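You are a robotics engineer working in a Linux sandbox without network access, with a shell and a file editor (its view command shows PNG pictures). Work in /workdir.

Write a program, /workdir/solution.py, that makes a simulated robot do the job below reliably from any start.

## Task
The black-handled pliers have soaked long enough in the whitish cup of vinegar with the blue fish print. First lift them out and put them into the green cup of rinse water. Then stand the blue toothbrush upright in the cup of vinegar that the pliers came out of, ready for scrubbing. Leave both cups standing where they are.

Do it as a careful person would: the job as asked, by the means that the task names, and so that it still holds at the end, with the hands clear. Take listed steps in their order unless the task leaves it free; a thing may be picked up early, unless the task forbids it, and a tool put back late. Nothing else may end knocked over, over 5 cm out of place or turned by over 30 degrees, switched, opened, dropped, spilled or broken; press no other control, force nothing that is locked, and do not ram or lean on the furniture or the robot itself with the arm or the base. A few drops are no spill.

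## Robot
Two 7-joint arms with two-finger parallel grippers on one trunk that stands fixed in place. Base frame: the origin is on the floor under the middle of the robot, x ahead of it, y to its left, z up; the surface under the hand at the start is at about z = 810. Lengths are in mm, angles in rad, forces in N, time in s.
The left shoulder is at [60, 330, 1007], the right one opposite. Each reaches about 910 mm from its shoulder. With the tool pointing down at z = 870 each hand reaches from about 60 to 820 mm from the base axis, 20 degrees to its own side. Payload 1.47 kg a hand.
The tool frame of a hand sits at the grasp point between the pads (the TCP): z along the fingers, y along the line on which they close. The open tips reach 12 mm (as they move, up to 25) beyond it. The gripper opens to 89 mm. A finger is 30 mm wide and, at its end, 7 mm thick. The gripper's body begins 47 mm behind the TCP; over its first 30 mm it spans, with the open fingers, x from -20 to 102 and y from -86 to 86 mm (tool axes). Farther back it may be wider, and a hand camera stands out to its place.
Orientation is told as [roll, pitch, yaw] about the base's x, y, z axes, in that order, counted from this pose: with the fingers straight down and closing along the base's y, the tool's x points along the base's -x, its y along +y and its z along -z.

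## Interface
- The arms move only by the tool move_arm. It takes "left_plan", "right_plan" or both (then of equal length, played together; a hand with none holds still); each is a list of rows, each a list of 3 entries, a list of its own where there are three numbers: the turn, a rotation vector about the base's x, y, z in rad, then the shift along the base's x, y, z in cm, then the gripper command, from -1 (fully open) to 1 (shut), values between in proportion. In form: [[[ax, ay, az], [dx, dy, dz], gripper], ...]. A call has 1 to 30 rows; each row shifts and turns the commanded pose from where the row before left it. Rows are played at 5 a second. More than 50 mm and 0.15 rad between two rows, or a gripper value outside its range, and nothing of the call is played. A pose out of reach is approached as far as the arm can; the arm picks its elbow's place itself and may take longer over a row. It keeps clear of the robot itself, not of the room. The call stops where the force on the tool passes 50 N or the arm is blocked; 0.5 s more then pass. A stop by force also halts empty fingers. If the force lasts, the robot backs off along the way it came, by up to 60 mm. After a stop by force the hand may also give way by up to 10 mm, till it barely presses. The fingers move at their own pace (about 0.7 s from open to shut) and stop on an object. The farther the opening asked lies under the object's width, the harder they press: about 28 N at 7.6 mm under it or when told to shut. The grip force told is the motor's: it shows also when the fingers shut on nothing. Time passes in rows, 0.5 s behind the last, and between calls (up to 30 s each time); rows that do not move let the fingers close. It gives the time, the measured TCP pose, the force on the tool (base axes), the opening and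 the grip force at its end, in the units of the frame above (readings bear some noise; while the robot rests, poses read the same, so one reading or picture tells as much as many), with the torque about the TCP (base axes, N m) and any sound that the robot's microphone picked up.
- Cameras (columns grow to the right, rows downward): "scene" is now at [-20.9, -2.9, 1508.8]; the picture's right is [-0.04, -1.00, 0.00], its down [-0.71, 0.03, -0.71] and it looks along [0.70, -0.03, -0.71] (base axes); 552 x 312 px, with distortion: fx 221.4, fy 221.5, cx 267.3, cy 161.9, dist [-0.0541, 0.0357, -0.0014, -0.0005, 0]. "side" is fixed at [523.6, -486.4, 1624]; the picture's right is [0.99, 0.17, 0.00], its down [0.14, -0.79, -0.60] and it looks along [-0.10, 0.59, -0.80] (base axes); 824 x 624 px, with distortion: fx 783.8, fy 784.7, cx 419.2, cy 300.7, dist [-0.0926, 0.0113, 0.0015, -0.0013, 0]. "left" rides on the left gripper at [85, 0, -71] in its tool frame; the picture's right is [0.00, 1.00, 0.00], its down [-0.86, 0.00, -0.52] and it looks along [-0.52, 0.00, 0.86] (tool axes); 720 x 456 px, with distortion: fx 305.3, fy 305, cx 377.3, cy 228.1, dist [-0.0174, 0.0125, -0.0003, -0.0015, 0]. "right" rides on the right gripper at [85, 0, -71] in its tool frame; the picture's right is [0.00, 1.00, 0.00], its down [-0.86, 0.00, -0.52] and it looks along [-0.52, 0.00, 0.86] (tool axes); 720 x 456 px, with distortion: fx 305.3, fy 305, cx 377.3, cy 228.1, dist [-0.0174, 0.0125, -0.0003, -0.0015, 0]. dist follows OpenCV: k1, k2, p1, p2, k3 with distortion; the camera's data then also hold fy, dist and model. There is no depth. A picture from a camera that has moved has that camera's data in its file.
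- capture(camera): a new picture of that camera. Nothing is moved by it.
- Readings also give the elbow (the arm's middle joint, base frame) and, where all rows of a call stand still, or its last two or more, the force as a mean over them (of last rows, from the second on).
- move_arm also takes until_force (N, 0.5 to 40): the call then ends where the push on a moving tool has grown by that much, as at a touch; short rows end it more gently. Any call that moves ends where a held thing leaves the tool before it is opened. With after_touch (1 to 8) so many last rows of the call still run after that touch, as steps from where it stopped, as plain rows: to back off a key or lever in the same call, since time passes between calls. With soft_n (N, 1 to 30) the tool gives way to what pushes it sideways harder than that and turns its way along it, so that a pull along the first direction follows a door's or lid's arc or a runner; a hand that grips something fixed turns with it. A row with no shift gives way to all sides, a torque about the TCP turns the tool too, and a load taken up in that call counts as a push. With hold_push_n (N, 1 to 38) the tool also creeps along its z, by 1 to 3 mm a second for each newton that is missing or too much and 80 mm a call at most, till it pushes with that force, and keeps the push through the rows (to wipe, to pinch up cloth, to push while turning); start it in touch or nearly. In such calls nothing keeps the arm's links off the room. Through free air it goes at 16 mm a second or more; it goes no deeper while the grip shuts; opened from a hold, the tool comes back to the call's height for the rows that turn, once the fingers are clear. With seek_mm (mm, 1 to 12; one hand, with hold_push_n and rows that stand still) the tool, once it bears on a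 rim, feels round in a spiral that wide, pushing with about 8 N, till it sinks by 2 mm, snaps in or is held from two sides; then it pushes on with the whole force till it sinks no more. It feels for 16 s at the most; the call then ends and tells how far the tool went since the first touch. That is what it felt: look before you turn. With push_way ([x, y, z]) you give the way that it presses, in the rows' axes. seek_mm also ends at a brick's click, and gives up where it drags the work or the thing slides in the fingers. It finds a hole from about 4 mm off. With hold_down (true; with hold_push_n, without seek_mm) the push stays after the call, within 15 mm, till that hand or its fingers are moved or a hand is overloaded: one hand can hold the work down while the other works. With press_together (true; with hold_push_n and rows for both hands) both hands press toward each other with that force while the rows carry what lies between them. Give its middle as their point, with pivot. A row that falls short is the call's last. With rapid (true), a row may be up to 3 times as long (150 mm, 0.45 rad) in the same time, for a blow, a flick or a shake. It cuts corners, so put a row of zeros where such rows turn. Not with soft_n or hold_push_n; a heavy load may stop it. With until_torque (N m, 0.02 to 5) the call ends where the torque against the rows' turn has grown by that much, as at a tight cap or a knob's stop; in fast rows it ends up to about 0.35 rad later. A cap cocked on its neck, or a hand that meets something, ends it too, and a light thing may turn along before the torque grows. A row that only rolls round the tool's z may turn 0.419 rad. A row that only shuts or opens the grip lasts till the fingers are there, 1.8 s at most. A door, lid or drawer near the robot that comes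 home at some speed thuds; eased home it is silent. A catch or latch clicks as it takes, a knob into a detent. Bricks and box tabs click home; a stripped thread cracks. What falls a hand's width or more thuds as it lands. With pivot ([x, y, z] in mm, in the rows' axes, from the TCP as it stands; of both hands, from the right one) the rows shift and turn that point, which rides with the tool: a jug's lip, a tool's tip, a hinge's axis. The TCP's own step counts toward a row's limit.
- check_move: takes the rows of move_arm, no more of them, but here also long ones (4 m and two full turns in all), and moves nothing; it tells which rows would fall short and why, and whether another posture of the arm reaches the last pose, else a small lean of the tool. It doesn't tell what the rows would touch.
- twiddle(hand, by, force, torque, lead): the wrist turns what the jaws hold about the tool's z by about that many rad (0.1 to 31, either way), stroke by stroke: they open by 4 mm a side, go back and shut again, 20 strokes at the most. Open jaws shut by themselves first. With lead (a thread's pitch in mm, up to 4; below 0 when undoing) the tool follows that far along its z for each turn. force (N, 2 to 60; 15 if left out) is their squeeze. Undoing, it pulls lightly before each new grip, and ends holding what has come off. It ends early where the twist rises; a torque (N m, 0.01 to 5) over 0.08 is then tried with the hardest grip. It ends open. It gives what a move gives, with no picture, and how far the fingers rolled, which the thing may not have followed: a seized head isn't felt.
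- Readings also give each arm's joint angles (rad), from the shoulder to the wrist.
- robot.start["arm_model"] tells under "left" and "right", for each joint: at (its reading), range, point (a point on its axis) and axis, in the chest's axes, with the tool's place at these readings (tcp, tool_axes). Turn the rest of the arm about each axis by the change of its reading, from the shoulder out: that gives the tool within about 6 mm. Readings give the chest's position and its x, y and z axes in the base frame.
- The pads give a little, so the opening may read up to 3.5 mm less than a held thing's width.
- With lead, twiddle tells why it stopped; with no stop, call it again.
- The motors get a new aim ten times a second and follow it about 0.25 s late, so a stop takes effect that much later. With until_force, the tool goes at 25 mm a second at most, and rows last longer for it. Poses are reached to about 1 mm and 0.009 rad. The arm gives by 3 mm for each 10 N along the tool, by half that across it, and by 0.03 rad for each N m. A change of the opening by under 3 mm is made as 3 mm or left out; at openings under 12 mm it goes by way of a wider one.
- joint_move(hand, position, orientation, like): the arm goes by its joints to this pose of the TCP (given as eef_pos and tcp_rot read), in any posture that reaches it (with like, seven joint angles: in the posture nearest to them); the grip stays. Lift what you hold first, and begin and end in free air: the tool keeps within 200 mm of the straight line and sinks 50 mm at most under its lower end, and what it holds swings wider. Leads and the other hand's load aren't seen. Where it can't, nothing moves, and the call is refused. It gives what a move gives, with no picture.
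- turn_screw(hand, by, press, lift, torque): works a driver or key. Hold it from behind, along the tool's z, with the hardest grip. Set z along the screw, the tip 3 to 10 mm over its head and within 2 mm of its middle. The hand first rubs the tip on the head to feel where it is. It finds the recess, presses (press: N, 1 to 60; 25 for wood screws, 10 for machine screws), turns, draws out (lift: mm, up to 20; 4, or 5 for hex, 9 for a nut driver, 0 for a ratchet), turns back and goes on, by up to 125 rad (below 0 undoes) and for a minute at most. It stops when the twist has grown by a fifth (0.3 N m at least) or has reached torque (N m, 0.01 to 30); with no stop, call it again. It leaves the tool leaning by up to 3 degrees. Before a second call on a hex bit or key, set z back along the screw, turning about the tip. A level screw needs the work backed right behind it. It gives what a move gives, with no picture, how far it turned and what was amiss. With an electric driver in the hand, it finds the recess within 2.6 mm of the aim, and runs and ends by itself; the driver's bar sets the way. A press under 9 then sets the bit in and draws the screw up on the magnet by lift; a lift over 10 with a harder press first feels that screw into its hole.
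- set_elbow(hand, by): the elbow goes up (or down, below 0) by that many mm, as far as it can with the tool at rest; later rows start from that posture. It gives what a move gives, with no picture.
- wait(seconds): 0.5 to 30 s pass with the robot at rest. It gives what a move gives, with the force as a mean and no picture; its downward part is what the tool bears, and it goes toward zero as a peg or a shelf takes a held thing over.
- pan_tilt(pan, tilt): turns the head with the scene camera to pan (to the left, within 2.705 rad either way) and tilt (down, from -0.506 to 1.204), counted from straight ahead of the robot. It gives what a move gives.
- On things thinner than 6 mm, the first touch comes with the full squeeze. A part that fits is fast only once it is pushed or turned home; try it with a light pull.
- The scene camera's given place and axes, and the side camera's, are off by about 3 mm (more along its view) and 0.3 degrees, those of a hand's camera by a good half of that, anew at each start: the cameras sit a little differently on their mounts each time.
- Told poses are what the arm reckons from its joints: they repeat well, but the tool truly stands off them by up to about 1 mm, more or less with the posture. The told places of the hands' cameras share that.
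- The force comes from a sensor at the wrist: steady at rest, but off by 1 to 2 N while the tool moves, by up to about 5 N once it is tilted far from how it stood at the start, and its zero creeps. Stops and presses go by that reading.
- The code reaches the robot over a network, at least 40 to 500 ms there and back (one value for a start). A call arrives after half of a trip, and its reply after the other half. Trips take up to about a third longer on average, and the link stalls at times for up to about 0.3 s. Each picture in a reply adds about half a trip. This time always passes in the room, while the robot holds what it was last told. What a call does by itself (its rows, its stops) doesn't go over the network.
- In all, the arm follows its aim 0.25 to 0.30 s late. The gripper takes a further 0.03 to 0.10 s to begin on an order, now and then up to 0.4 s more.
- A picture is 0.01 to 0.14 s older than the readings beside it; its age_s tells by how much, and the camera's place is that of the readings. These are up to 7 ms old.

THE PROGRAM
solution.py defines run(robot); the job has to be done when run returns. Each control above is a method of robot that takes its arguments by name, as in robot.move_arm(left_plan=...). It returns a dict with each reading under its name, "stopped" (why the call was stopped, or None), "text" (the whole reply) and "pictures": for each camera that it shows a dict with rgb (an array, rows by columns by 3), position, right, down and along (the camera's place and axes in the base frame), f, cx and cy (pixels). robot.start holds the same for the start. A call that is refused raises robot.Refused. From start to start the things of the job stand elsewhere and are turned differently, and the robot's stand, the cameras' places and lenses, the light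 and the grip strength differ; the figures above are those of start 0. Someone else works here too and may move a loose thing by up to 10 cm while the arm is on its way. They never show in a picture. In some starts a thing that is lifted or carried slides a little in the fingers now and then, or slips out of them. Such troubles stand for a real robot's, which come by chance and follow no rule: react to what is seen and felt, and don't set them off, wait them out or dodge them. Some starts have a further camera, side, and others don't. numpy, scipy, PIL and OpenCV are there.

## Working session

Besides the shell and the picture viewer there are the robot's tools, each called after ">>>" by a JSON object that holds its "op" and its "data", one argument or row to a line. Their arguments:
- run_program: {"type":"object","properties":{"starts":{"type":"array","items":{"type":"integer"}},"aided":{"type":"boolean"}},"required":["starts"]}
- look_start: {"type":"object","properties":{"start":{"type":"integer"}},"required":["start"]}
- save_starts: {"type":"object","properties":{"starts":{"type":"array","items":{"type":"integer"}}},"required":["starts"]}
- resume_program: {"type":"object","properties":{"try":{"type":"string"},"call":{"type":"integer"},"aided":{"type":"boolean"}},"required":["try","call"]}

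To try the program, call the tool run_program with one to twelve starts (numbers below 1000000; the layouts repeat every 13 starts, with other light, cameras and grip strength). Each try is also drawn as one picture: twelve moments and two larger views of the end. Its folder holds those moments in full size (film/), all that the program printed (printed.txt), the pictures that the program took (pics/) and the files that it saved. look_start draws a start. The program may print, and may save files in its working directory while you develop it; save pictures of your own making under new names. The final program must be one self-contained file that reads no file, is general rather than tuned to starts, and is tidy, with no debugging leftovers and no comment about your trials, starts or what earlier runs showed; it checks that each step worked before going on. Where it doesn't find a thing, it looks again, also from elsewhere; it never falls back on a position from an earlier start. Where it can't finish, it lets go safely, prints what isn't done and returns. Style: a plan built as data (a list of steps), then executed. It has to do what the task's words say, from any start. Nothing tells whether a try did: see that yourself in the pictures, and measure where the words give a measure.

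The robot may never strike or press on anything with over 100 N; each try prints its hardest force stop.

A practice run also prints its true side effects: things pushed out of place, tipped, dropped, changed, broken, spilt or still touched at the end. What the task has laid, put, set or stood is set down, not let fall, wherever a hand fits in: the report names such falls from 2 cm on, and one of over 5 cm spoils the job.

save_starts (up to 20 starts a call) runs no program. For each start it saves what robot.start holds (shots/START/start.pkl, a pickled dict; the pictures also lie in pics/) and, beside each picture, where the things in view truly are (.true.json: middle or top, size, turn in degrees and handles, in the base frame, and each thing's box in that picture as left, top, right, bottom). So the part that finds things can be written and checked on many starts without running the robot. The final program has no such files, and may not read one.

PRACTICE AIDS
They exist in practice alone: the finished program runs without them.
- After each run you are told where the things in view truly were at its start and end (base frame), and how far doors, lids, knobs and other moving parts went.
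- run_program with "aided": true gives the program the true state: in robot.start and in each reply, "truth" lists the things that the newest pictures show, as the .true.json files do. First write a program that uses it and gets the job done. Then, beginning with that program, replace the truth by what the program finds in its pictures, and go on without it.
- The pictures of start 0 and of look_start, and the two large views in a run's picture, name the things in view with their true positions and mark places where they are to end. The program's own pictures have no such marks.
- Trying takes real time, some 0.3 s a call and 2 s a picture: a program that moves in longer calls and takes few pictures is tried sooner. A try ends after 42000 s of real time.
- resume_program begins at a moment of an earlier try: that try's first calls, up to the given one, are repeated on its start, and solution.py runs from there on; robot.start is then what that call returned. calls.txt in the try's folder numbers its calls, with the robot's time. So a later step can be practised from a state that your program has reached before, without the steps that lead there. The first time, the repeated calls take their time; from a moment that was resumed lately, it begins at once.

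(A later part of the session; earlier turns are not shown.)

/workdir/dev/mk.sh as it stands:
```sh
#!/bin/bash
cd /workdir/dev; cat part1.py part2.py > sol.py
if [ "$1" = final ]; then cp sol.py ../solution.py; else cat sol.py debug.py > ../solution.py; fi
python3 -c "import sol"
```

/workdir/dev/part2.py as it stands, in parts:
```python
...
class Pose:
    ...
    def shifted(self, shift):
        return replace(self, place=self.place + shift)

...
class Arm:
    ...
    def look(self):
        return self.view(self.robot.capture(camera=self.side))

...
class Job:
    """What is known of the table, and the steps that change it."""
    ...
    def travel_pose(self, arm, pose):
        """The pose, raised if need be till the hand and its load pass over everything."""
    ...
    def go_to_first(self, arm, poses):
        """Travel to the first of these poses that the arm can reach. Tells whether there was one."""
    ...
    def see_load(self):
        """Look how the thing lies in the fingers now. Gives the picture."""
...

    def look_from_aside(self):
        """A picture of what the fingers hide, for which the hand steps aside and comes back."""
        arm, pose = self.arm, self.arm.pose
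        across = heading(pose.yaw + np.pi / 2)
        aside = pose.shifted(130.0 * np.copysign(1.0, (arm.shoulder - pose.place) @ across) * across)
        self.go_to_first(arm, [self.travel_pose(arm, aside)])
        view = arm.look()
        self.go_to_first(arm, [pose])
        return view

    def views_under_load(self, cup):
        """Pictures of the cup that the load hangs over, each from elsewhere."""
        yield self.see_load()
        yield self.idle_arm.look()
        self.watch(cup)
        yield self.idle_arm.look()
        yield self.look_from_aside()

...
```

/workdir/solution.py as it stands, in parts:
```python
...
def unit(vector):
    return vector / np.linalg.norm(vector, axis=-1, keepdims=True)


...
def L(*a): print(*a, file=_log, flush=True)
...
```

View /workdir/dev/m1.png

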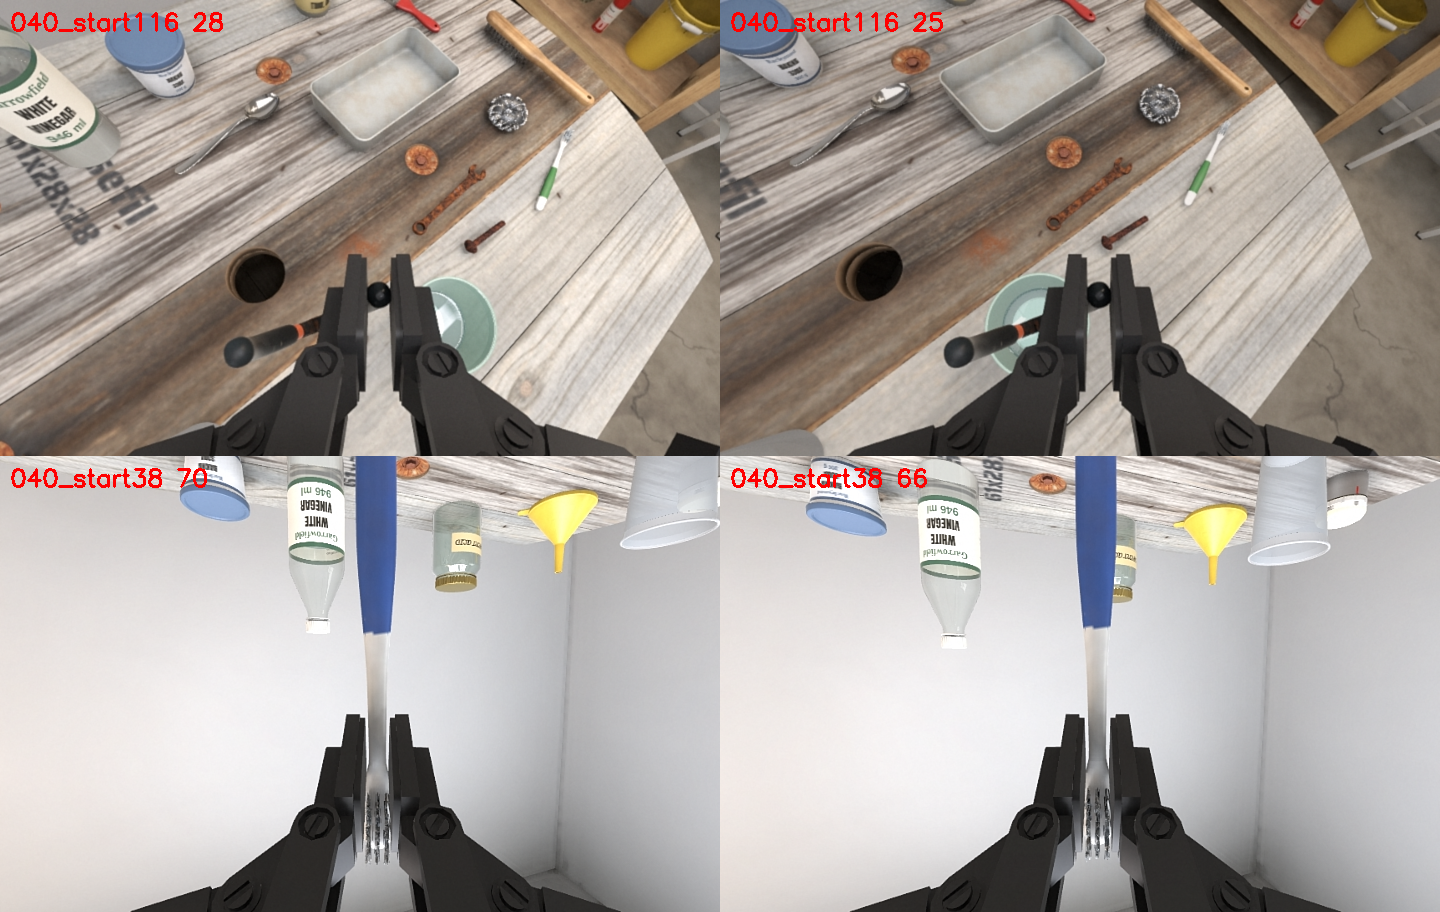

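```bash
cd /workdir/dev; python3 - <<'E'
s=open('part2.py').read()
old=s[s.index("    def look_from_aside(self):"):s.index("    def views_under_load(")]
s=s.replace(old,'''    def look_from_behind(self):
        """A picture of what is under the hand, for which it draws back and returns."""
        arm, pose = self.arm, self.arm.pose
        back = pose.shifted(170.0 * unit((arm.shoulder - pose.place) * (1, 1, 0)))
        self.go_to_first(arm, [self.travel_pose(arm, back)])
        view = arm.look()
        self.go_to_first(arm, [pose])
        return view

''').replace("self.look_from_aside()","self.look_from_behind()")
open('part2.py','w').write(s)
E
./mk.sh; cat >> ../solution.py <<'E'

def _views(job, cup):
    yield job.see_load()
    yield job.see_load()
    L('   ASIDE'); yield job.look_from_behind()
Job.views_under_load = _views
E
```

```text
(no output)
```

>>> {"op": "run_program", "data": {
  "starts": [116,38,274,207],
  "aided": true
}}

```text
start 116: the program ran to its end; ended at 434 s after 267 calls; force stops 0; side effects: none; picture: runs/041_start116/film.png
truly, at the start (base frame, mm): long-nose pliers middle [726.0, 104.0, 889.0], turned -155.0 degrees; rinse cup middle [660.0, -174.0, 877.0], turned -153.0 degrees; blue toothbrush middle [434.0, -113.0, 818.0], turned 102.0 degrees; soak cup top [715.0, 110.0, 814.0], turned -90.0 degrees
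truly, at the end (base frame, mm): long-nose pliers middle [672.0, -190.0, 893.0], turned 170.0 degrees; rinse cup middle [660.0, -174.0, 877.0], turned -153.0 degrees; blue toothbrush middle [480.0, -186.0, 818.0], turned 52.0 degrees; soak cup top [715.0, 110.0, 814.0], turned -90.0 degrees
truly, parts that move: pliers handle turns from 0 (shut) to 42 (open) degrees: -0 at the start, -0 to 0.3 on the way, 0.2 at the end
grasp the toothbrush: the toothbrush did not show under the hand
lower the toothbrush into the vinegar cup: the vinegar cup did not show where it was
lower the toothbrush into the vinegar cup: the vinegar cup did not show where it was
lower the toothbrush into the vinegar cup: the vinegar cup did not show where it was
lower the toothbrush into the vinegar cup: the vinegar cup did not show where it was
lower the toothbrush into the vinegar cup: the vinegar cup did not show where it was
lower the toothbrush into the vinegar cup: the vinegar cup did not show where it was
lower the toothbrush into the vinegar cup: the vinegar cup did not show where it was
lower the toothbrush into the vinegar cup: the vinegar cup did not show where it was
Not done: lower the toothbrush into the vinegar cup; let go of the toothbrush; check the toothbrush in the vinegar cup; check the pliers once more; take the hands clear

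start 38: the program ran to its end; ended at 482 s after 264 calls; force stops 0; side effects: none; picture: runs/041_start38/film.png
truly, at the start (base frame, mm): long-nose pliers middle [726.0, 104.0, 889.0], turned -155.0 degrees; rinse cup middle [660.0, -174.0, 877.0], turned -153.0 degrees; blue toothbrush middle [434.0, -113.0, 818.0], turned 102.0 degrees; soak cup top [715.0, 110.0, 814.0], turned -90.0 degrees
truly, at the end (base frame, mm): long-nose pliers middle [671.0, -194.0, 894.0], turned 176.0 degrees; rinse cup middle [660.0, -174.0, 877.0], turned -153.0 degrees; blue toothbrush middle [456.0, -166.0, 818.0], turned 55.0 degrees; soak cup top [715.0, 110.0, 814.0], turned -90.0 degrees
truly, parts that move: pliers handle turns from 0 (shut) to 42 (open) degrees: -0 at the start, -0 to 0.3 on the way, 0.3 at the end
grasp the toothbrush: the toothbrush did not show under the hand
lower the toothbrush into the vinegar cup: the vinegar cup did not show where it was
lower the toothbrush into the vinegar cup: the vinegar cup did not show where it was
lower the toothbrush into the vinegar cup: the vinegar cup did not show where it was
lower the toothbrush into the vinegar cup: the vinegar cup did not show where it was
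lower the toothbrush into the vinegar cup: the vinegar cup did not show where it was
lower the toothbrush into the vinegar cup: the vinegar cup did not show where it was
lower the toothbrush into the vinegar cup: the vinegar cup did not show where it was
lower the toothbrush into the vinegar cup: the vinegar cup did not show where it was
Not done: lower the toothbrush into the vinegar cup; let go of the toothbrush; check the toothbrush in the vinegar cup; check the pliers once more; take the hands clear

start 274: the program ran to its end; ended at 443 s after 272 calls; force stops 0; side effects: none; picture: runs/041_start274/film.png
truly, at the start (base frame, mm): long-nose pliers middle [741.0, 72.0, 889.0], turned -155.0 degrees; rinse cup middle [492.0, -301.0, 877.0], turned 39.0 degrees; blue toothbrush middle [634.0, 214.0, 818.0], turned -105.0 degrees; soak cup top [730.0, 78.0, 814.0], turned -90.0 degrees
truly, at the end (base frame, mm): long-nose pliers middle [497.0, -321.0, 893.0], turned 151.0 degrees; rinse cup middle [492.0, -301.0, 877.0], turned 39.0 degrees; blue toothbrush middle [757.0, 83.0, 907.0], turned 12.0 degrees; soak cup top [730.0, 78.0, 814.0], turned -90.0 degrees; pliers handle middle [515.0, -302.0, 897.0], turned to 0.2 degrees (shut 0.0, open 42.0)
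truly, parts that move: pliers handle turns from 0 (shut) to 42 (open) degrees: -0 at the start, -0 to 0.3 on the way, 0.2 at the end
grasp the toothbrush: the place of the toothbrush has changed
lower the toothbrush into the vinegar cup: the vinegar cup did not show where it was
lower the toothbrush into the vinegar cup: the vinegar cup did not show where it was
lower the toothbrush into the vinegar cup: the vinegar cup did not show where it was
lower the toothbrush into the vinegar cup: the vinegar cup did not show where it was
lower the toothbrush into the vinegar cup: the vinegar cup did not show where it was
lower the toothbrush into the vinegar cup: the vinegar cup did not show where it was
lower the toothbrush into the vinegar cup: the vinegar cup did not show where it was
The pliers are in the rinse cup and the toothbrush stands in the vinegar cup.

start 207: the program ran to its end; ended at 522 s after 303 calls; force stops 0; side effects: none; picture: runs/041_start207/film.png
truly, at the start (base frame, mm): long-nose pliers middle [726.0, 104.0, 889.0], turned -155.0 degrees; rinse cup middle [660.0, -174.0, 877.0], turned -153.0 degrees; blue toothbrush middle [434.0, -113.0, 818.0], turned 102.0 degrees; soak cup top [715.0, 110.0, 814.0], turned -90.0 degrees
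truly, at the end (base frame, mm): long-nose pliers middle [668.0, -192.0, 893.0], turned 159.0 degrees; rinse cup middle [660.0, -174.0, 877.0], turned -153.0 degrees; blue toothbrush middle [791.0, 42.0, 818.0], turned 37.0 degrees; soak cup top [715.0, 110.0, 814.0], turned -90.0 degrees
truly, parts that move: pliers handle turns from 0 (shut) to 42 (open) degrees: -0 at the start, -0 to 0.2 on the way, 0.2 at the end
lower the toothbrush into the vinegar cup: the vinegar cup did not show where it was
lower the toothbrush into the vinegar cup: the vinegar cup did not show where it was
lower the toothbrush into the vinegar cup: the vinegar cup did not show where it was
make room round the toothbrush: the toothbrush met something on its way
carry the toothbrush over the vinegar cup: the vinegar cup is out of reach with the toothbrush
carry the toothbrush over the vinegar cup: the vinegar cup is out of reach with the toothbrush
lower the toothbrush into the vinegar cup: the vinegar cup did not show where it was
lower the toothbrush into the vinegar cup: the vinegar cup did not show where it was
lower the toothbrush into the vinegar cup: the vinegar cup did not show where it was
bring the toothbrush in from the table's edge: the right arm was stopped: stopped in row 4 (right hand): the held thing left the tool; the commanded pose is now the measured one
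lower the toothbrush into the vinegar cup: the vinegar cup did not show where it was
lower the toothbrush into the vinegar cup: the right arm was stopped: stopped in row 8 (right hand): the held thing left the tool; the commanded pose is now the measured one
Not done: lower the toothbrush into the vinegar cup; let go of the toothbrush; check the toothbrush in the vinegar cup; check the pliers once more; take the hands clear
```

```bash
cd /workdir/runs; awk '/lower toothbrush/{f=1} f' 041_start116/log.txt | head -22 | cut -c1-190; echo; grep -B22 -A8 "met something on its way" 041_start207/log.txt | head -40 | cut -c1-210; echo;  grep -m1 -B16 "SETBACK the fingers do not hold" 040_start274/log.txt | cut -c1-210
```

```text
== lower toothbrush vinegar
  79 capture right blue[727,111,1063]y1t86
    find_held foot[720.5 112.6 968.7] lean 5 az -4 s0.86
  80 capture right blue[728,111,1063]y1t85
    find_held foot[719.2 112.1 968.7] lean 6 az -2 s0.85
   ASIDE
  82 t131.3 r rows 8 [570.8, 15.0, 1152.1] F[-0.1, 1.5, -0.1] w12.5 E[174.2, -379.1, 1277.9] R[0.003, -1.227, 0.064]  blue[586,16,1092]y1t85 
  83 capture right 
  85 t133.8 r rows 8 [712.0, 109.6, 1125.0] F[0.5, 1.4, 0.1] w12.5 E[289.0, -274.9, 1189.2] R[0.009, -1.232, 0.063]  blue[728,111,1064]y0t86 
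!! SETBACK the vinegar cup did not show where it was
== recover
  86 t134.9 r rows 2 [712.3, 109.4, 1153.2] F[0.3, 1.5, 0.0] w12.5 E[286.9, -272.0, 1190.0] R[0.01, -1.232, 0.06]  blue[728,111,1092]y-1t86 
== carry toothbrush vinegar
  88 t136.3 r rows 3 [713.0, 110.0, 1124.7] F[-0.3, 1.5, -0.2] w12.5 E[290.8, -272.0, 1186.0] R[-0.035, -1.194, 0.103]  blue[727,110,1063]y9t84 
   entry 4 68
== lower toothbrush vinegar
  89 capture right 
    find_held foot[715.8 110.  968.8] lean 8 az 6 s0.85
  90 capture right blue[727,110,1064]y9t84
    find_held foot[716.4 110.3 969. ] lean 7 az 6 s0.86
   ASIDE
  92 t139.0 r rows 8 [572.3, 15.1, 1153.1] F[0.0, 1.4, 0.0] w12.5 E[168.9, -374.1, 1279.9] R[-0.035, -1.192, 0.097]  blue[585,15,1092]y9t84 

    find_lying foot[ 453.7 -190.3  815. ] lean 90 az 103 s0.87
== make_room toothbrush vinegar
  101 t178.4 r rows 11 [360.4, -72.6, 1190.6] F[0.5, -0.4, 0.0] w88.8 E[-94.9, -241.0, 1245.0] R[-0.002, 0.534, 2.798]   
  102 capture right 
  104 t183.2 r rows 17 [423.5, -174.5, 1190.2] F[0.2, -0.1, -0.1] w88.8 E[2.0, -371.1, 1296.1] R[0.0, 0.538, -1.684]   
  105 capture right 
  106 t185.8 r rows 1 [423.5, -174.4, 1190.5] F[0.0, -0.2, 0.0] w26.0 E[2.0, -371.1, 1296.1] R[0.002, 0.538, -1.684]   
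  108 t192.9 r rows 30 [432.8, -102.0, 898.4] F[0.7, -0.5, 0.2] w26.0 E[118.3, -307.0, 1297.9] R[0.004, 0.175, 1.794]   
== take toothbrush
  109 capture right 
    find_lying foot[ 453.  -191.5  815. ] lean 90 az 102 s0.85
  110 t196.1 r rows 9 [434.2, -104.4, 859.8] F[0.4, -0.3, 0.2] w26.0 E[151.9, -324.1, 1290.1] R[-0.005, 0.175, 1.784]   
  111 capture right 
    find_lying foot[ 453.1 -191.   815. ] lean 90 az 102 s0.86
  112 t198.0 r rows 3 [433.6, -103.1, 849.2] F[0.4, -0.2, 0.1] w26.0 E[162.2, -326.9, 1286.0] R[-0.002, 0.176, 1.791]   
  113 t200.9 r rows 10 [434.0, -103.5, 837.4] F[0.4, -0.6, 0.1] w26.0 E[172.1, -329.0, 1283.1] R[0.0, 0.175, 1.791]   stopped in row 10 (right hand): the force on the tool changed by as much as was asked; the c
  114 t201.9 r rows 1 [434.1, -103.6, 837.4] F[0.5, -0.3, -0.3] w26.0 E[172.1, -329.0, 1283.1] R[0.0, 0.174, 1.782]   
  115 capture right 
    find_lying foot[ 452.8 -191.3  815. ] lean 90 az 102 s0.84
  116 t204.4 r rows 4 [434.0, -103.4, 838.3] F[-0.1, -1.0, 2.9] w12.5 E[172.1, -327.8, 1283.0] R[0.0, 0.176, 1.782]  blue[433,-100,819]y102t8 
   pose [-258.  -10.   -0.] held foot [84.4  0.1 38.7] top [-100.7    1.1    5.8]
  117 t205.6 r rows 14 [433.6, -103.4, 839.1] F[-0.3, -0.7, 1.5] w12.0 E[171.1, -327.8, 1283.0] R[0.0, 0.176, 1.782]  blue[432,-100,819]y102t14 stopped in row 2 (right hand): the force on the tool changed by as
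!! SETBACK the toothbrush met something on its way
== recover
  118 t208.7 r rows 12 [433.7, -104.1, 1065.9] F[0.6, -0.3, -0.2] w12.5 E[55.0, -275.0, 1298.8] R[0.0, 0.174, 1.782]  blue[432,-101,1046]y102t18 
== carry toothbrush vinegar
!! SETBACK the vinegar cup is out of reach with the toothbrush
== recover
  119 t209.7 r rows 1 [433.4, -103.6, 1065.9] F[0.5, -0.1, -0.1] w12.5 E[55.0, -275.0, 1298.8] R[0.0, 0.176, 1.782]  blue[431,-100,1046]y102t18 
== carry toothbrush vinegar
!! SETBACK the vinegar cup is out of reach with the toothbrush

  113 t191.8 l rows 17 [599.9, 277.3, 1190.8] F[0.0, 0.1, -0.9] w88.4 E[136.1, 318.2, 1293.9] R[-0.002, 0.543, 2.035]   
  114 capture left 
  115 t193.8 l rows 1 [599.8, 277.3, 1190.7] F[0.0, 0.2, -0.9] w26.4 E[136.1, 318.2, 1293.9] R[-0.002, 0.543, 2.037]   
  117 t199.8 l rows 25 [633.4, 213.5, 897.5] F[0.4, 0.4, -1.1] w26.4 E[211.0, 211.0, 1235.0] R[0.002, 0.167, -1.826]   
== take toothbrush
  118 capture left 
    find_lying foot[656.2 298.6 815. ] lean 90 az -105 s0.86
  119 t202.5 l rows 8 [633.1, 211.2, 860.4] F[0.2, 0.3, -0.5] w26.4 E[218.0, 203.1, 1225.1] R[0.004, 0.178, -1.826]   
  120 capture left 
    find_lying foot[655.9 298.8 815. ] lean 90 az -105 s0.86
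  121 t204.2 l rows 3 [633.5, 212.2, 849.3] F[0.6, 0.7, -0.3] w26.4 E[222.8, 201.1, 1220.0] R[-0.007, 0.178, -1.827]   
  122 t207.1 l rows 10 [633.6, 212.6, 837.4] F[0.6, 0.6, 0.1] w26.4 E[225.1, 200.0, 1217.9] R[0.003, 0.167, -1.826]   stopped in row 10 (left hand): the force on the tool changed by as much as was asked; the co
  123 t208.0 l rows 1 [633.3, 211.8, 837.3] F[0.4, 0.6, -0.4] w26.4 E[225.0, 199.1, 1218.1] R[0.003, 0.176, -1.826]   
  124 capture left 
    find_lying foot[656.2 298.9 815. ] lean 90 az -105 s0.85
  125 t210.3 l rows 4 [635.3, 211.1, 844.2] F[-1.2, 0.5, 9.8] w0.0 E[225.1, 200.0, 1218.0] R[0.002, 0.174, -1.826]  blue[634,207,818]y-104t3 
!! SETBACK the fingers do not hold the toothbrush
```

```bash
cd /workdir/dev; ls; cat mk.sh; cat mkf.sh; wc -l part1.py part2.py
```

```text
band.py
base.py
cal2.py
calib.py
carve.py
cue1.py
cue2.py
debug.py
edge.py
elbow.py
ev_cup.py
ev_held.py
ev_lying.py
ev_rim.py
ev_rim2.py
ev_start.py
exp1.py
exp2.py
fault.py
final_v7.py
flip.py
flip2.py
hand.py
inl.py
m1.png
m2.png
m3.py
mc.py
meas.py
mk.sh
mkf.sh
mock.py
mont.py
ov.py
part1.py
part1_v1.py
part1_v2.py
part1_v3.py
part1_v4.py
part1_v5.py
part1_v6.py
part1_v7.py
part2.py
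part2_v1.py
part2_v2.py
part2_v3.py
part2_v4.py
part2_v5.py
part2_v6.py
part2_v7.py
post.py
runpic.py
scores.py
sol.py
summ.py
t1a.txt
t1b.txt
test1.py
test2.py
top.py
top2.py
view.py
xgrip.py
#!/bin/bash
cd /workdir/dev; cat part1.py part2.py > sol.py
if [ "$1" = final ]; then cp sol.py ../solution.py; else cat sol.py debug.py > ../solution.py; fi
python3 -c "import sol"
#!/bin/bash
cd /workdir/dev; ./mk.sh; sed "s/__FAULT__/$1/" fault.py >> ../solution.py
  470 part1.py
 1005 part2.py
 1475 total
```

```bash
cd /workdir/dev; sed -n 1,420p part2.py
```

```text
# ---------------------------------------------------------------- poses and room for the hand

ARM_REACH = 640.0                               # shoulder to wrist
WRIST_BEHIND_TCP = 247.0
WRIST_OFFSET = 76.0
TRAVEL_HEIGHT = RIM + 95.0                      # the lowest part of a travelling hand stays over this


@dataclass(frozen=True, eq=False)
class Pose:
    """The TCP's place. The tool tilts about its closing line, its fingers toward the heading yaw,
    and rolls about that heading."""
    place: np.ndarray
    yaw: float
    tilt: float
    roll: float = 0.0

    @property
    def angles(self):
        return np.array([self.yaw, self.tilt, self.roll])

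    @property
    def axes(self):
        return Rotation.from_euler("ZXY", (self.yaw, self.roll, -self.tilt)).as_matrix() @ TOOL_DOWN

    def carry(self, points):
        return points @ self.axes.T + self.place

    def shifted(self, shift):
        return replace(self, place=self.place + shift)

    def holding(self, held):
        """The lie in the room of a thing that lies so in the tool's frame."""
        return Lie(self.carry(held.foot), self.axes @ held.axes, held.score)

    def grip_on(self, lie):
        """The lie in the tool's frame of a thing that lies so in the room."""
        return Lie((lie.foot - self.place) @ self.axes, self.axes.T @ lie.axes, lie.score)


def pose_with(tool_point, place, *angles):
    """The pose that brings a point of the tool's frame to a place."""
    return Pose(place - Pose(np.zeros(3), *angles).carry(np.asarray(tool_point, float)), *angles)


def subdivide(poses, step, angle_step):
    """The path from the first pose through the others, in steps no longer than these."""
    path = []
    for a, b in zip(poses, poses[1:]):
        shift, twist = b.place - a.place, b.angles - a.angles
        count = max(np.linalg.norm(shift) / step, np.linalg.norm(twist) / angle_step)
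        path += [Pose(a.place + k * shift, *(a.angles + k * twist)) for k in np.linspace(0, 1, int(count) + 2)[1:]]
    return path


def box_points(xs, ys, zs):
    return np.array(list(product(xs, ys, zs)), float)


def finger_points(opening):
    tip, inner = fingertip(opening), opening / 2
    ends = box_points(np.linspace(-15, 15, 7), (inner, inner + 7), tip - np.array([0.0, 5.0]))
    sides = box_points((-15, 15), (inner, inner + 7, inner + 13), tip - np.arange(10.0, 60.0, 4.0))
    one = np.vstack([ends, sides])
    return np.vstack([one, one * (1, -1, 1)])


def body_points(opening):
    """Points on the gripper's links and body, the camera and the wrist, in the tool's frame."""
    tip, elbow = fingertip(opening), 57.0 + 0.33 * opening
    links = [box_points((-8, 8), (-y, y), (z,)) for y, z in
             ((elbow, tip - 72), (elbow - 8, tip - 90), ((elbow + opening / 2 + 18) / 2, tip - 58))]
    ring = heading(np.arange(16) * np.pi / 8)
    boxy = np.sign(ring) * np.sqrt(np.abs(ring))
    body = [boxy * (np.interp(-z, (47, 150), (27, 37)), 52, 0) + z * UP for z in np.linspace(-47, -150, 6)]
    wrist = [ring * (48 if z > -190 else 40) + z * UP for z in np.linspace(-165, -290, 6)]
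    camera = box_points((72, 90, 108), (-17, 17), (-65, -82, -99))
    back = box_points((-58,), (-22, 0, 22), (-83, -120))
    return np.vstack(links + body + wrist + [camera, back])


def gap_to_cup(points, xy, hollow=False):
    """Each point's distance from the cup at xy; from its wall alone if hollow."""
    outside = np.linalg.norm(points[:, :2] - xy, axis=1) - np.interp(points[:, 2], (TABLE, RIM), (31.5, RIM_RADIUS))
    above = np.maximum(points[:, 2] - RIM, 0)
    return np.hypot(outside if hollow else np.maximum(outside, 0), above) - 1.3


def spine(shape, lie):
    """Points that stand for the whole of a long thing."""
    return np.vstack([lie.at(np.linspace(0, shape.length, 12)[:, None]), lie.carry(shape.balls[::3, :3])])


# ---------------------------------------------------------------- the arms


class Setback(Exception):
    """A step did not work out; the plan goes back and tries again."""


class Arm:
    def __init__(self, robot, side, readings):
        self.robot, self.side, self.readings = robot, side, readings
        self.sign = 1 if side == "left" else -1
        self.shoulder = np.array([60.0, 330.0 * self.sign, 1007.0])
        self.command = -1.0
        wound = self.sign * (self.reading("joint angles")[-1] + np.pi)
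        self.yaw = azimuth(self.reading("eef_pos") - self.shoulder) + wound     # counted on through full turns
        self.camera_shift = measure_camera_shift(View(robot.start["pictures"][side], self.opening), self.opening)

    def reading(self, name):
        return self.readings[f"{self.side}_{name}"]

    @property
    def opening(self):
        return float(self.reading("width"))

    @property
    def measured_axes(self):
        return Rotation.from_euler("xyz", self.reading("tcp_rot")).as_matrix() @ TOOL_DOWN

    @property
    def pose(self):
        _, y, z = self.measured_axes.T
        yaw = self.yaw + wrap(azimuth(y) - np.pi / 2 - self.yaw)
        tilt = np.arctan2(z @ heading(yaw), z @ np.cross(y, heading(yaw)))
        return Pose(np.array(self.reading("eef_pos"), float), yaw, tilt, np.arcsin(y[2]))

    def yaws(self, angle):
        """The yaws of this heading that the wrist's range may allow."""
        return [yaw for yaw in wrap(angle) + 2 * np.pi * np.arange(-1, 2) if -1.0 < self.sign * yaw < 6.0]

    def stretch(self, pose):
        """The least distance from shoulder to wrist with which the arm can take this pose."""
        z = pose.axes[:, 2]
        offset = pose.place - WRIST_BEHIND_TCP * z - self.shoulder
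        return float(np.hypot(offset @ z, np.linalg.norm(np.cross(offset, z)) - WRIST_OFFSET))

    def wrist_points(self, pose):
        """The underside of the wrist joint, which bulges out beside the tool's axis."""
        z = pose.axes[:, 2]
        bulge = unit(np.cross(np.cross(UP, pose.place - self.shoulder), z))
        middle = pose.place - WRIST_BEHIND_TCP * z + WRIST_OFFSET * bulge
        return middle + np.vstack([58.0 * SPOKES[::15] - 20.0 * UP, -60.0 * UP])

    def rows(self, path):
        """The rows of move_arm that lead from the present pose along the path."""
        rows, place, axes = [], self.pose.place, self.measured_axes
        for pose in path:
            twist, shift = Rotation.from_matrix(pose.axes @ axes.T).as_rotvec(), (pose.place - place) / 10
            rows.append([twist.tolist(), shift.tolist(), self.command])
            place, axes = pose.place, pose.axes
        return rows

    def play(self, rows, **options):
        try:
            reply = self.robot.move_arm(**{f"{self.side}_plan": rows}, **options)
        except self.robot.Refused as refusal:
            raise Setback(f"the {self.side} arm refused a move: {refusal}") from refusal
        self.readings.update(reply)
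        return reply["stopped"]

    def can_follow(self, poses):
        rows = self.rows(subdivide([self.pose] + poses, 400.0, 0.6))
        try:
            return "short" not in self.robot.check_move(**{f"{self.side}_plan": rows})["text"]
        except self.robot.Refused:
            return False

    def move(self, poses, step=45.0, angle_step=0.125, until_force=None):
        """Go through the poses. Tells whether a touch ended the move early."""
        options = {"until_force": until_force} if until_force else {}
        while poses:
            path = subdivide([self.pose] + poses, step, angle_step)
            part, poses = path[:30], path[30:]
            stopped = self.play(self.rows(part), **options)
            self.yaw = self.yaw_reached(part, stopped)
            if stopped and until_force and "as much as was asked" in stopped:
                return True
            if stopped:
                raise Setback(f"the {self.side} arm was stopped: {stopped}")
            miss = Rotation.from_matrix(part[-1].axes @ self.measured_axes.T).magnitude()
            if np.linalg.norm(self.pose.place - part[-1].place) > 8.0 or miss > 0.08:
                raise Setback(f"the {self.side} arm fell short of its pose")
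        return False

    def yaw_reached(self, path, stopped):
        """The yaw, counted on through full turns, at which a move along the path ended."""
        if not stopped:
            return path[-1].yaw
        now = self.pose
        return min(path, key=lambda pose: abs(wrap(pose.yaw - now.yaw))
                   + np.linalg.norm(pose.place - now.place) / 500).yaw

    def grip(self, *openings):
        """Bring the fingers to each of these openings in turn."""
        commands = [float(np.clip(1 - 2 * opening / FULL_OPENING, -1, 1)) for opening in openings]
        self.command = commands[-1]
        self.play([[[0, 0, 0], [0, 0, 0], command] for command in commands])

    def open_to(self, opening):
        if abs(self.opening - opening) > 1.5:
            self.grip(opening)

    def view(self, reply):
        return View(reply["pictures"][self.side], self.opening, self.camera_shift)

    def look(self):
        return self.view(self.robot.capture(camera=self.side))

    def pose_to_see(self, target, back, height, swing=0.0):
        """A pose whose camera, on the far side of the hand, sees the target clear of the fingers."""
        way = azimuth(target - self.shoulder) + swing
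        yaw = min(self.yaws(way + np.pi), key=lambda yaw: abs(yaw - self.sign * np.pi))
        tilt = -np.arctan2(back, height) - 26 * DEG
        return pose_with(CAMERA_IN_TOOL, target - back * heading(way) + height * UP, yaw, tilt)

    def rest_pose(self):
        return Pose(np.array([260.0, 480.0 * self.sign, 1200.0]), self.sign * 2.6, -0.3)


# ---------------------------------------------------------------- grasps and ways into a cup

LEAN = 8 * DEG                                  # at which a thing is let go in a cup, all but touching the rim
WORKING_OPENING = 26.0
HELD_WIDTHS = (2.5, 22.0)                       # the fingers hold something where they stop between these

Hold = namedtuple("Hold", "point way")          # in the thing's frame; way runs along it, away from the camera
Grasp = namedtuple("Grasp", "arm yaw tilt holds side")      # of the holds, the one farthest toward side is meant


@dataclass(frozen=True)
class Manner:
    """How a thing is handled."""
    holds: list                                 # near its top, so that the fingers stay out of the cup
    table_tilts: tuple                          # the hand's tilts in degrees for taking it off the table, best first
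    shifting_holds: list                        # for moving it over the table
    dangles: bool                               # whether its weight may swing it in the fingers
    foot_offset: float                          # how far off the middle of the cup's floor its foot is set


def handle_holds(z, slope, end=1):
    """Holds on either handle of the pliers, at this distance from their nose."""
    y = np.interp(z, HANDLE_Z, HANDLE_Y)
    return [Hold(np.array([0.0, y * side, z]), end * unit(np.array([0.0, slope * side, 1.0]))) for side in (1, -1)]


MANNERS = {
    PLIERS: Manner(holds=handle_holds(150.0, -0.17),
                   table_tilts=(-8, -15, -22),
                   shifting_holds=[*handle_holds(120.0, 0.1), *handle_holds(120.0, 0.1, -1), Hold(20.0 * UP, -UP)],
                   dangles=True, foot_offset=4.0),
    BRUSH: Manner(holds=[Hold(162.0 * UP, UP)],
                  table_tilts=(-15, -22, -30, -8, -38, -45),
                  shifting_holds=[Hold(z * UP, UP if z > 60 else -UP) for z in (162, 130, 100, 70, 50, 20)],
                  dangles=False, foot_offset=14.0),
}


def stands(lie):
    return lie.along[2] > 0.7


def hold_on(lie, grasp):
    """The point by which the thing is taken, and its way there, in the room."""
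    hold = max(grasp.holds, key=lambda hold: lie.axes @ hold.point @ grasp.side)
    return Hold(lie.carry(hold.point), lie.axes @ hold.way)


def least_rise(pose, xy, way=UP):
    """How far along this way from the pose the fingers must stay to open and shut clear of the cup."""
    points = pose.carry(np.vstack([finger_points(opening) for opening in (7.0, 16.0, WORKING_OPENING)]))
    rise = 40.0
    while rise > -12.0 and gap_to_cup(points + (rise - 0.5) * way, xy, hollow=True).min() > 2.0:
        rise -= 0.5
    return rise


def grasp_pose(lie, grasp, xy=None):
    """Where the hand takes the thing: just over the rim of the cup at xy, or with the fingertips on the table."""
    point, way = hold_on(lie, grasp)
    if xy is None:
        corner = (PAD_HALF_WIDTH * np.clip(grasp.tilt / (8 * DEG), -1, 1), 0, fingertip(8.0))
        yaw = grasp.yaw + wrap(azimuth(way) - grasp.yaw)
        return pose_with(corner, np.append(point[:2], TABLE + 0.8), yaw, grasp.tilt)
    angles = grasp.yaw, grasp.tilt, -np.arctan2(way @ heading(grasp.yaw + np.pi / 2), way[2])
    slant = way @ Pose(point, *angles).axes[:, 0]
    pose = pose_with((-9.0 * slant, 0, fingertip(8.0)), point, *angles)
    return pose.shifted(least_rise(pose, xy, way) * way)


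def descent(pose):
    return [pose.shifted(rise * UP) for rise in (60.0, 30.0, 0.0)]


def hanging(held, foot, yaw, lean=np.zeros(3)):
    """The pose in which the held thing has its foot at this place and leans this way, by the vector's length."""
    tilt = np.arctan2(-held.along[0], -held.along[2]) - lean @ heading(yaw)
    roll = np.arcsin(held.along[1]) - lean @ heading(yaw + np.pi / 2)
    return pose_with(held.foot, foot, yaw, tilt, roll)


def way_into_cup(shape, held, xy, yaw):
    """The poses over the cup, just within it, with the foot on its floor, and leaning toward the nearest rim."""
    manner, entry = MANNERS[shape], np.append(xy, RIM + 25.0)
    upright = hanging(held, entry, yaw)
    face = upright.holding(held).axes[:, 0]
    ahead = face * np.sign(face @ upright.axes[:, 2] + 1e-9)
    foot, lean = np.append(xy, CUP_FLOOR) + manner.foot_offset * ahead, LEAN * ahead
    over = upright if manner.dangles else hanging(held, entry, yaw, lean)
    return [over, over.shifted(-55.0 * UP), over.shifted(foot - entry), hanging(held, foot, yaw, lean)]


def way_over_table(lie, pose, goal):
    """The poses by which a lying thing, grasped in this pose, goes just over the table to the goal."""
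    yaw = pose.yaw + wrap(azimuth(goal.along) - azimuth(lie.along))
    end = pose_with(pose.grip_on(lie).foot, goal.foot, yaw, pose.tilt, pose.roll)
    return [pose.shifted(10.0 * UP), end.shifted(10.0 * UP), end]


def way_up(shape, lie, pose, xy=None):
    """The poses by which a thing grasped in this pose is lifted, out of the cup at xy or off the table."""
    if xy is None:
        return [pose.shifted(rise * UP) for rise in (15.0, shape.length if MANNERS[shape].dangles else 60.0)]
    held, mouth = pose.grip_on(lie), np.append(xy, RIM)
    foot = lie.foot + 0.3 * (mouth - lie.foot) * (1, 1, 0) + 6.0 * UP
    return [hanging(held, foot, pose.yaw, (mouth - foot) * (1, 1, 0) / (RIM - CUP_FLOOR)),
            hanging(held, mouth - 80.0 * UP, pose.yaw), hanging(held, mouth + 22.0 * UP, pose.yaw)]


# ---------------------------------------------------------------- the job

# Where a camera stands to see a place: how far back, how high, and how far round it.
NEAR_STATIONS = ((70.0, 220.0, 0.0), (130.0, 230.0, 0.6), (180.0, 260.0, -0.4))
HIGH_STATIONS = ((40.0, 480.0, 0.9), (40.0, 480.0, -0.9), (120.0, 450.0, 0.0))
WIDE_TARGETS = ((560.0, 60.0), (520.0, 300.0), (760.0, 120.0))
INLAND = 560.0                                  # a thing this far ahead of the robot is well clear of the table's edge
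CUP_STRAY = 130.0                               # how far from its last place a cup is looked for
SEEN = 0.55                                     # the least score at which a thing counts as seen
SEEN_LYING = 0.5


class Job:
    """What is known of the table, and the steps that change it."""

    def __init__(self, robot):
        self.robot = robot
        self.readings = dict(robot.start)
        self.arms = [Arm(robot, side, self.readings) for side in ("left", "right")]
        self.cups = {}                          # "vinegar" and "rinse": where each stands
        self.other_cups = []
        self.lies = {}                          # shape: its lie when last seen
        self.arm = self.arms[0]                 # the arm at work
        self.grasp = None
        self.tried = []                         # earlier grasps, each with the lie it was meant for
        self.load = None                        # the shape in the fingers
        self.held = None                        # its lie in the tool's frame
        self.origin = None                      # the name of the cup it came from; None for the table
        self.way_back = []                      # the poses by which it came from there, last first
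        self.entry_yaw = 0.0
        self.stumbles = 0                       # setbacks since it was grasped
        self.cramped = False                    # whether the thing lies where no grasp will do

    @property
    def idle_arm(self):
        return next(arm for arm in self.arms if arm is not self.arm)

    def cup_round(self, lie):
        """The name of the cup in which a thing stands that lies so, or None."""
        return next((name for name, xy in self.cups.items()
                     if stands(lie) and np.linalg.norm(lie.foot[:2] - xy) < RIM_RADIUS), None)

    def cup_of(self, shape):
        return self.cup_round(self.lies[shape]) if shape in self.lies else None

    # ---- room and routes

    def room(self, arm, poses, opening, shape=None, cup=None):
        """The hand's least gap to the table and what stands on it; the fingers may near the shape and the cup."""
        body, fingers = body_points(opening), finger_points(opening)[::5]
        body = np.vstack([np.vstack([pose.carry(body), arm.wrist_points(pose)]) for pose in poses])
        hand = np.vstack([body] + [pose.carry(fingers) for pose in poses])
        gaps = [body[:, 2].min() - TABLE]
        gaps += [gap_to_cup(body if name == cup else hand, xy).min() for name, xy in self.cups.items()]
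        gaps += [gap_to_cup(hand, xy).min() for xy in self.other_cups]
        for other, lie in self.lies.items():
            if other is not shape and stands(lie):
                gaps.append(np.linalg.norm(hand[:, None] - spine(other, lie), axis=2).min() - 8.0)
        return float(min(gaps))

    def gap_to_cups(self, shape, lie):
        return min(gap_to_cup(spine(shape, lie), xy).min() for xy in [*self.cups.values(), *self.other_cups])

    def loaded(self, arm):
        return self.load is not None and arm is self.arm

    def travel_pose(self, arm, pose):
        """The pose, raised if need be till the hand and its load pass over everything."""
        lowest = pose.carry(np.vstack([body_points(arm.opening), finger_points(arm.opening)]))[:, 2].min()
        rise = TRAVEL_HEIGHT - lowest
        if self.loaded(arm):
            tops = [RIM] + [lie.at(shape.length)[2] for shape, lie in self.lies.items()]
            rise = max(rise, max(tops) + 22.0 - spine(self.load, pose.holding(self.held))[:, 2].min())
        return pose.shifted(max(rise, 0.0) * UP)

    def routes(self, arm, goal):
        """Routes over the things to the goal: straight, and with the wrist's turn made nearer the shoulder,
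        though with a load as far in over the table as can be."""
        start = arm.pose
        outward = unit((start.place + goal.place - 2 * arm.shoulder) * (1, 1, 0))
        level_start, level_goal = (pose_with(20.0 * UP, pose.carry(20.0 * UP), pose.yaw, 0.0) for pose in (start, goal))
        choices = [[start, goal], [start, level_start, level_goal], [start, level_start, goal], [start, level_goal]]
        for reach in (600.0, 560.0, 500.0, 430.0) if self.loaded(arm) else (430.0,):
            hub = np.append((arm.shoulder + reach * outward)[:2], 1100.0)
            choices += [[first, Pose(hub, start.yaw, 0.0), Pose(hub, goal.yaw, 0.0), last]
                        for first, last in product((start, level_start), (goal, level_goal))]
        for corners in choices:
            route = [self.travel_pose(arm, pose) for pose in corners[:1] + subdivide(corners, 400.0, 0.6)] + [goal]
```

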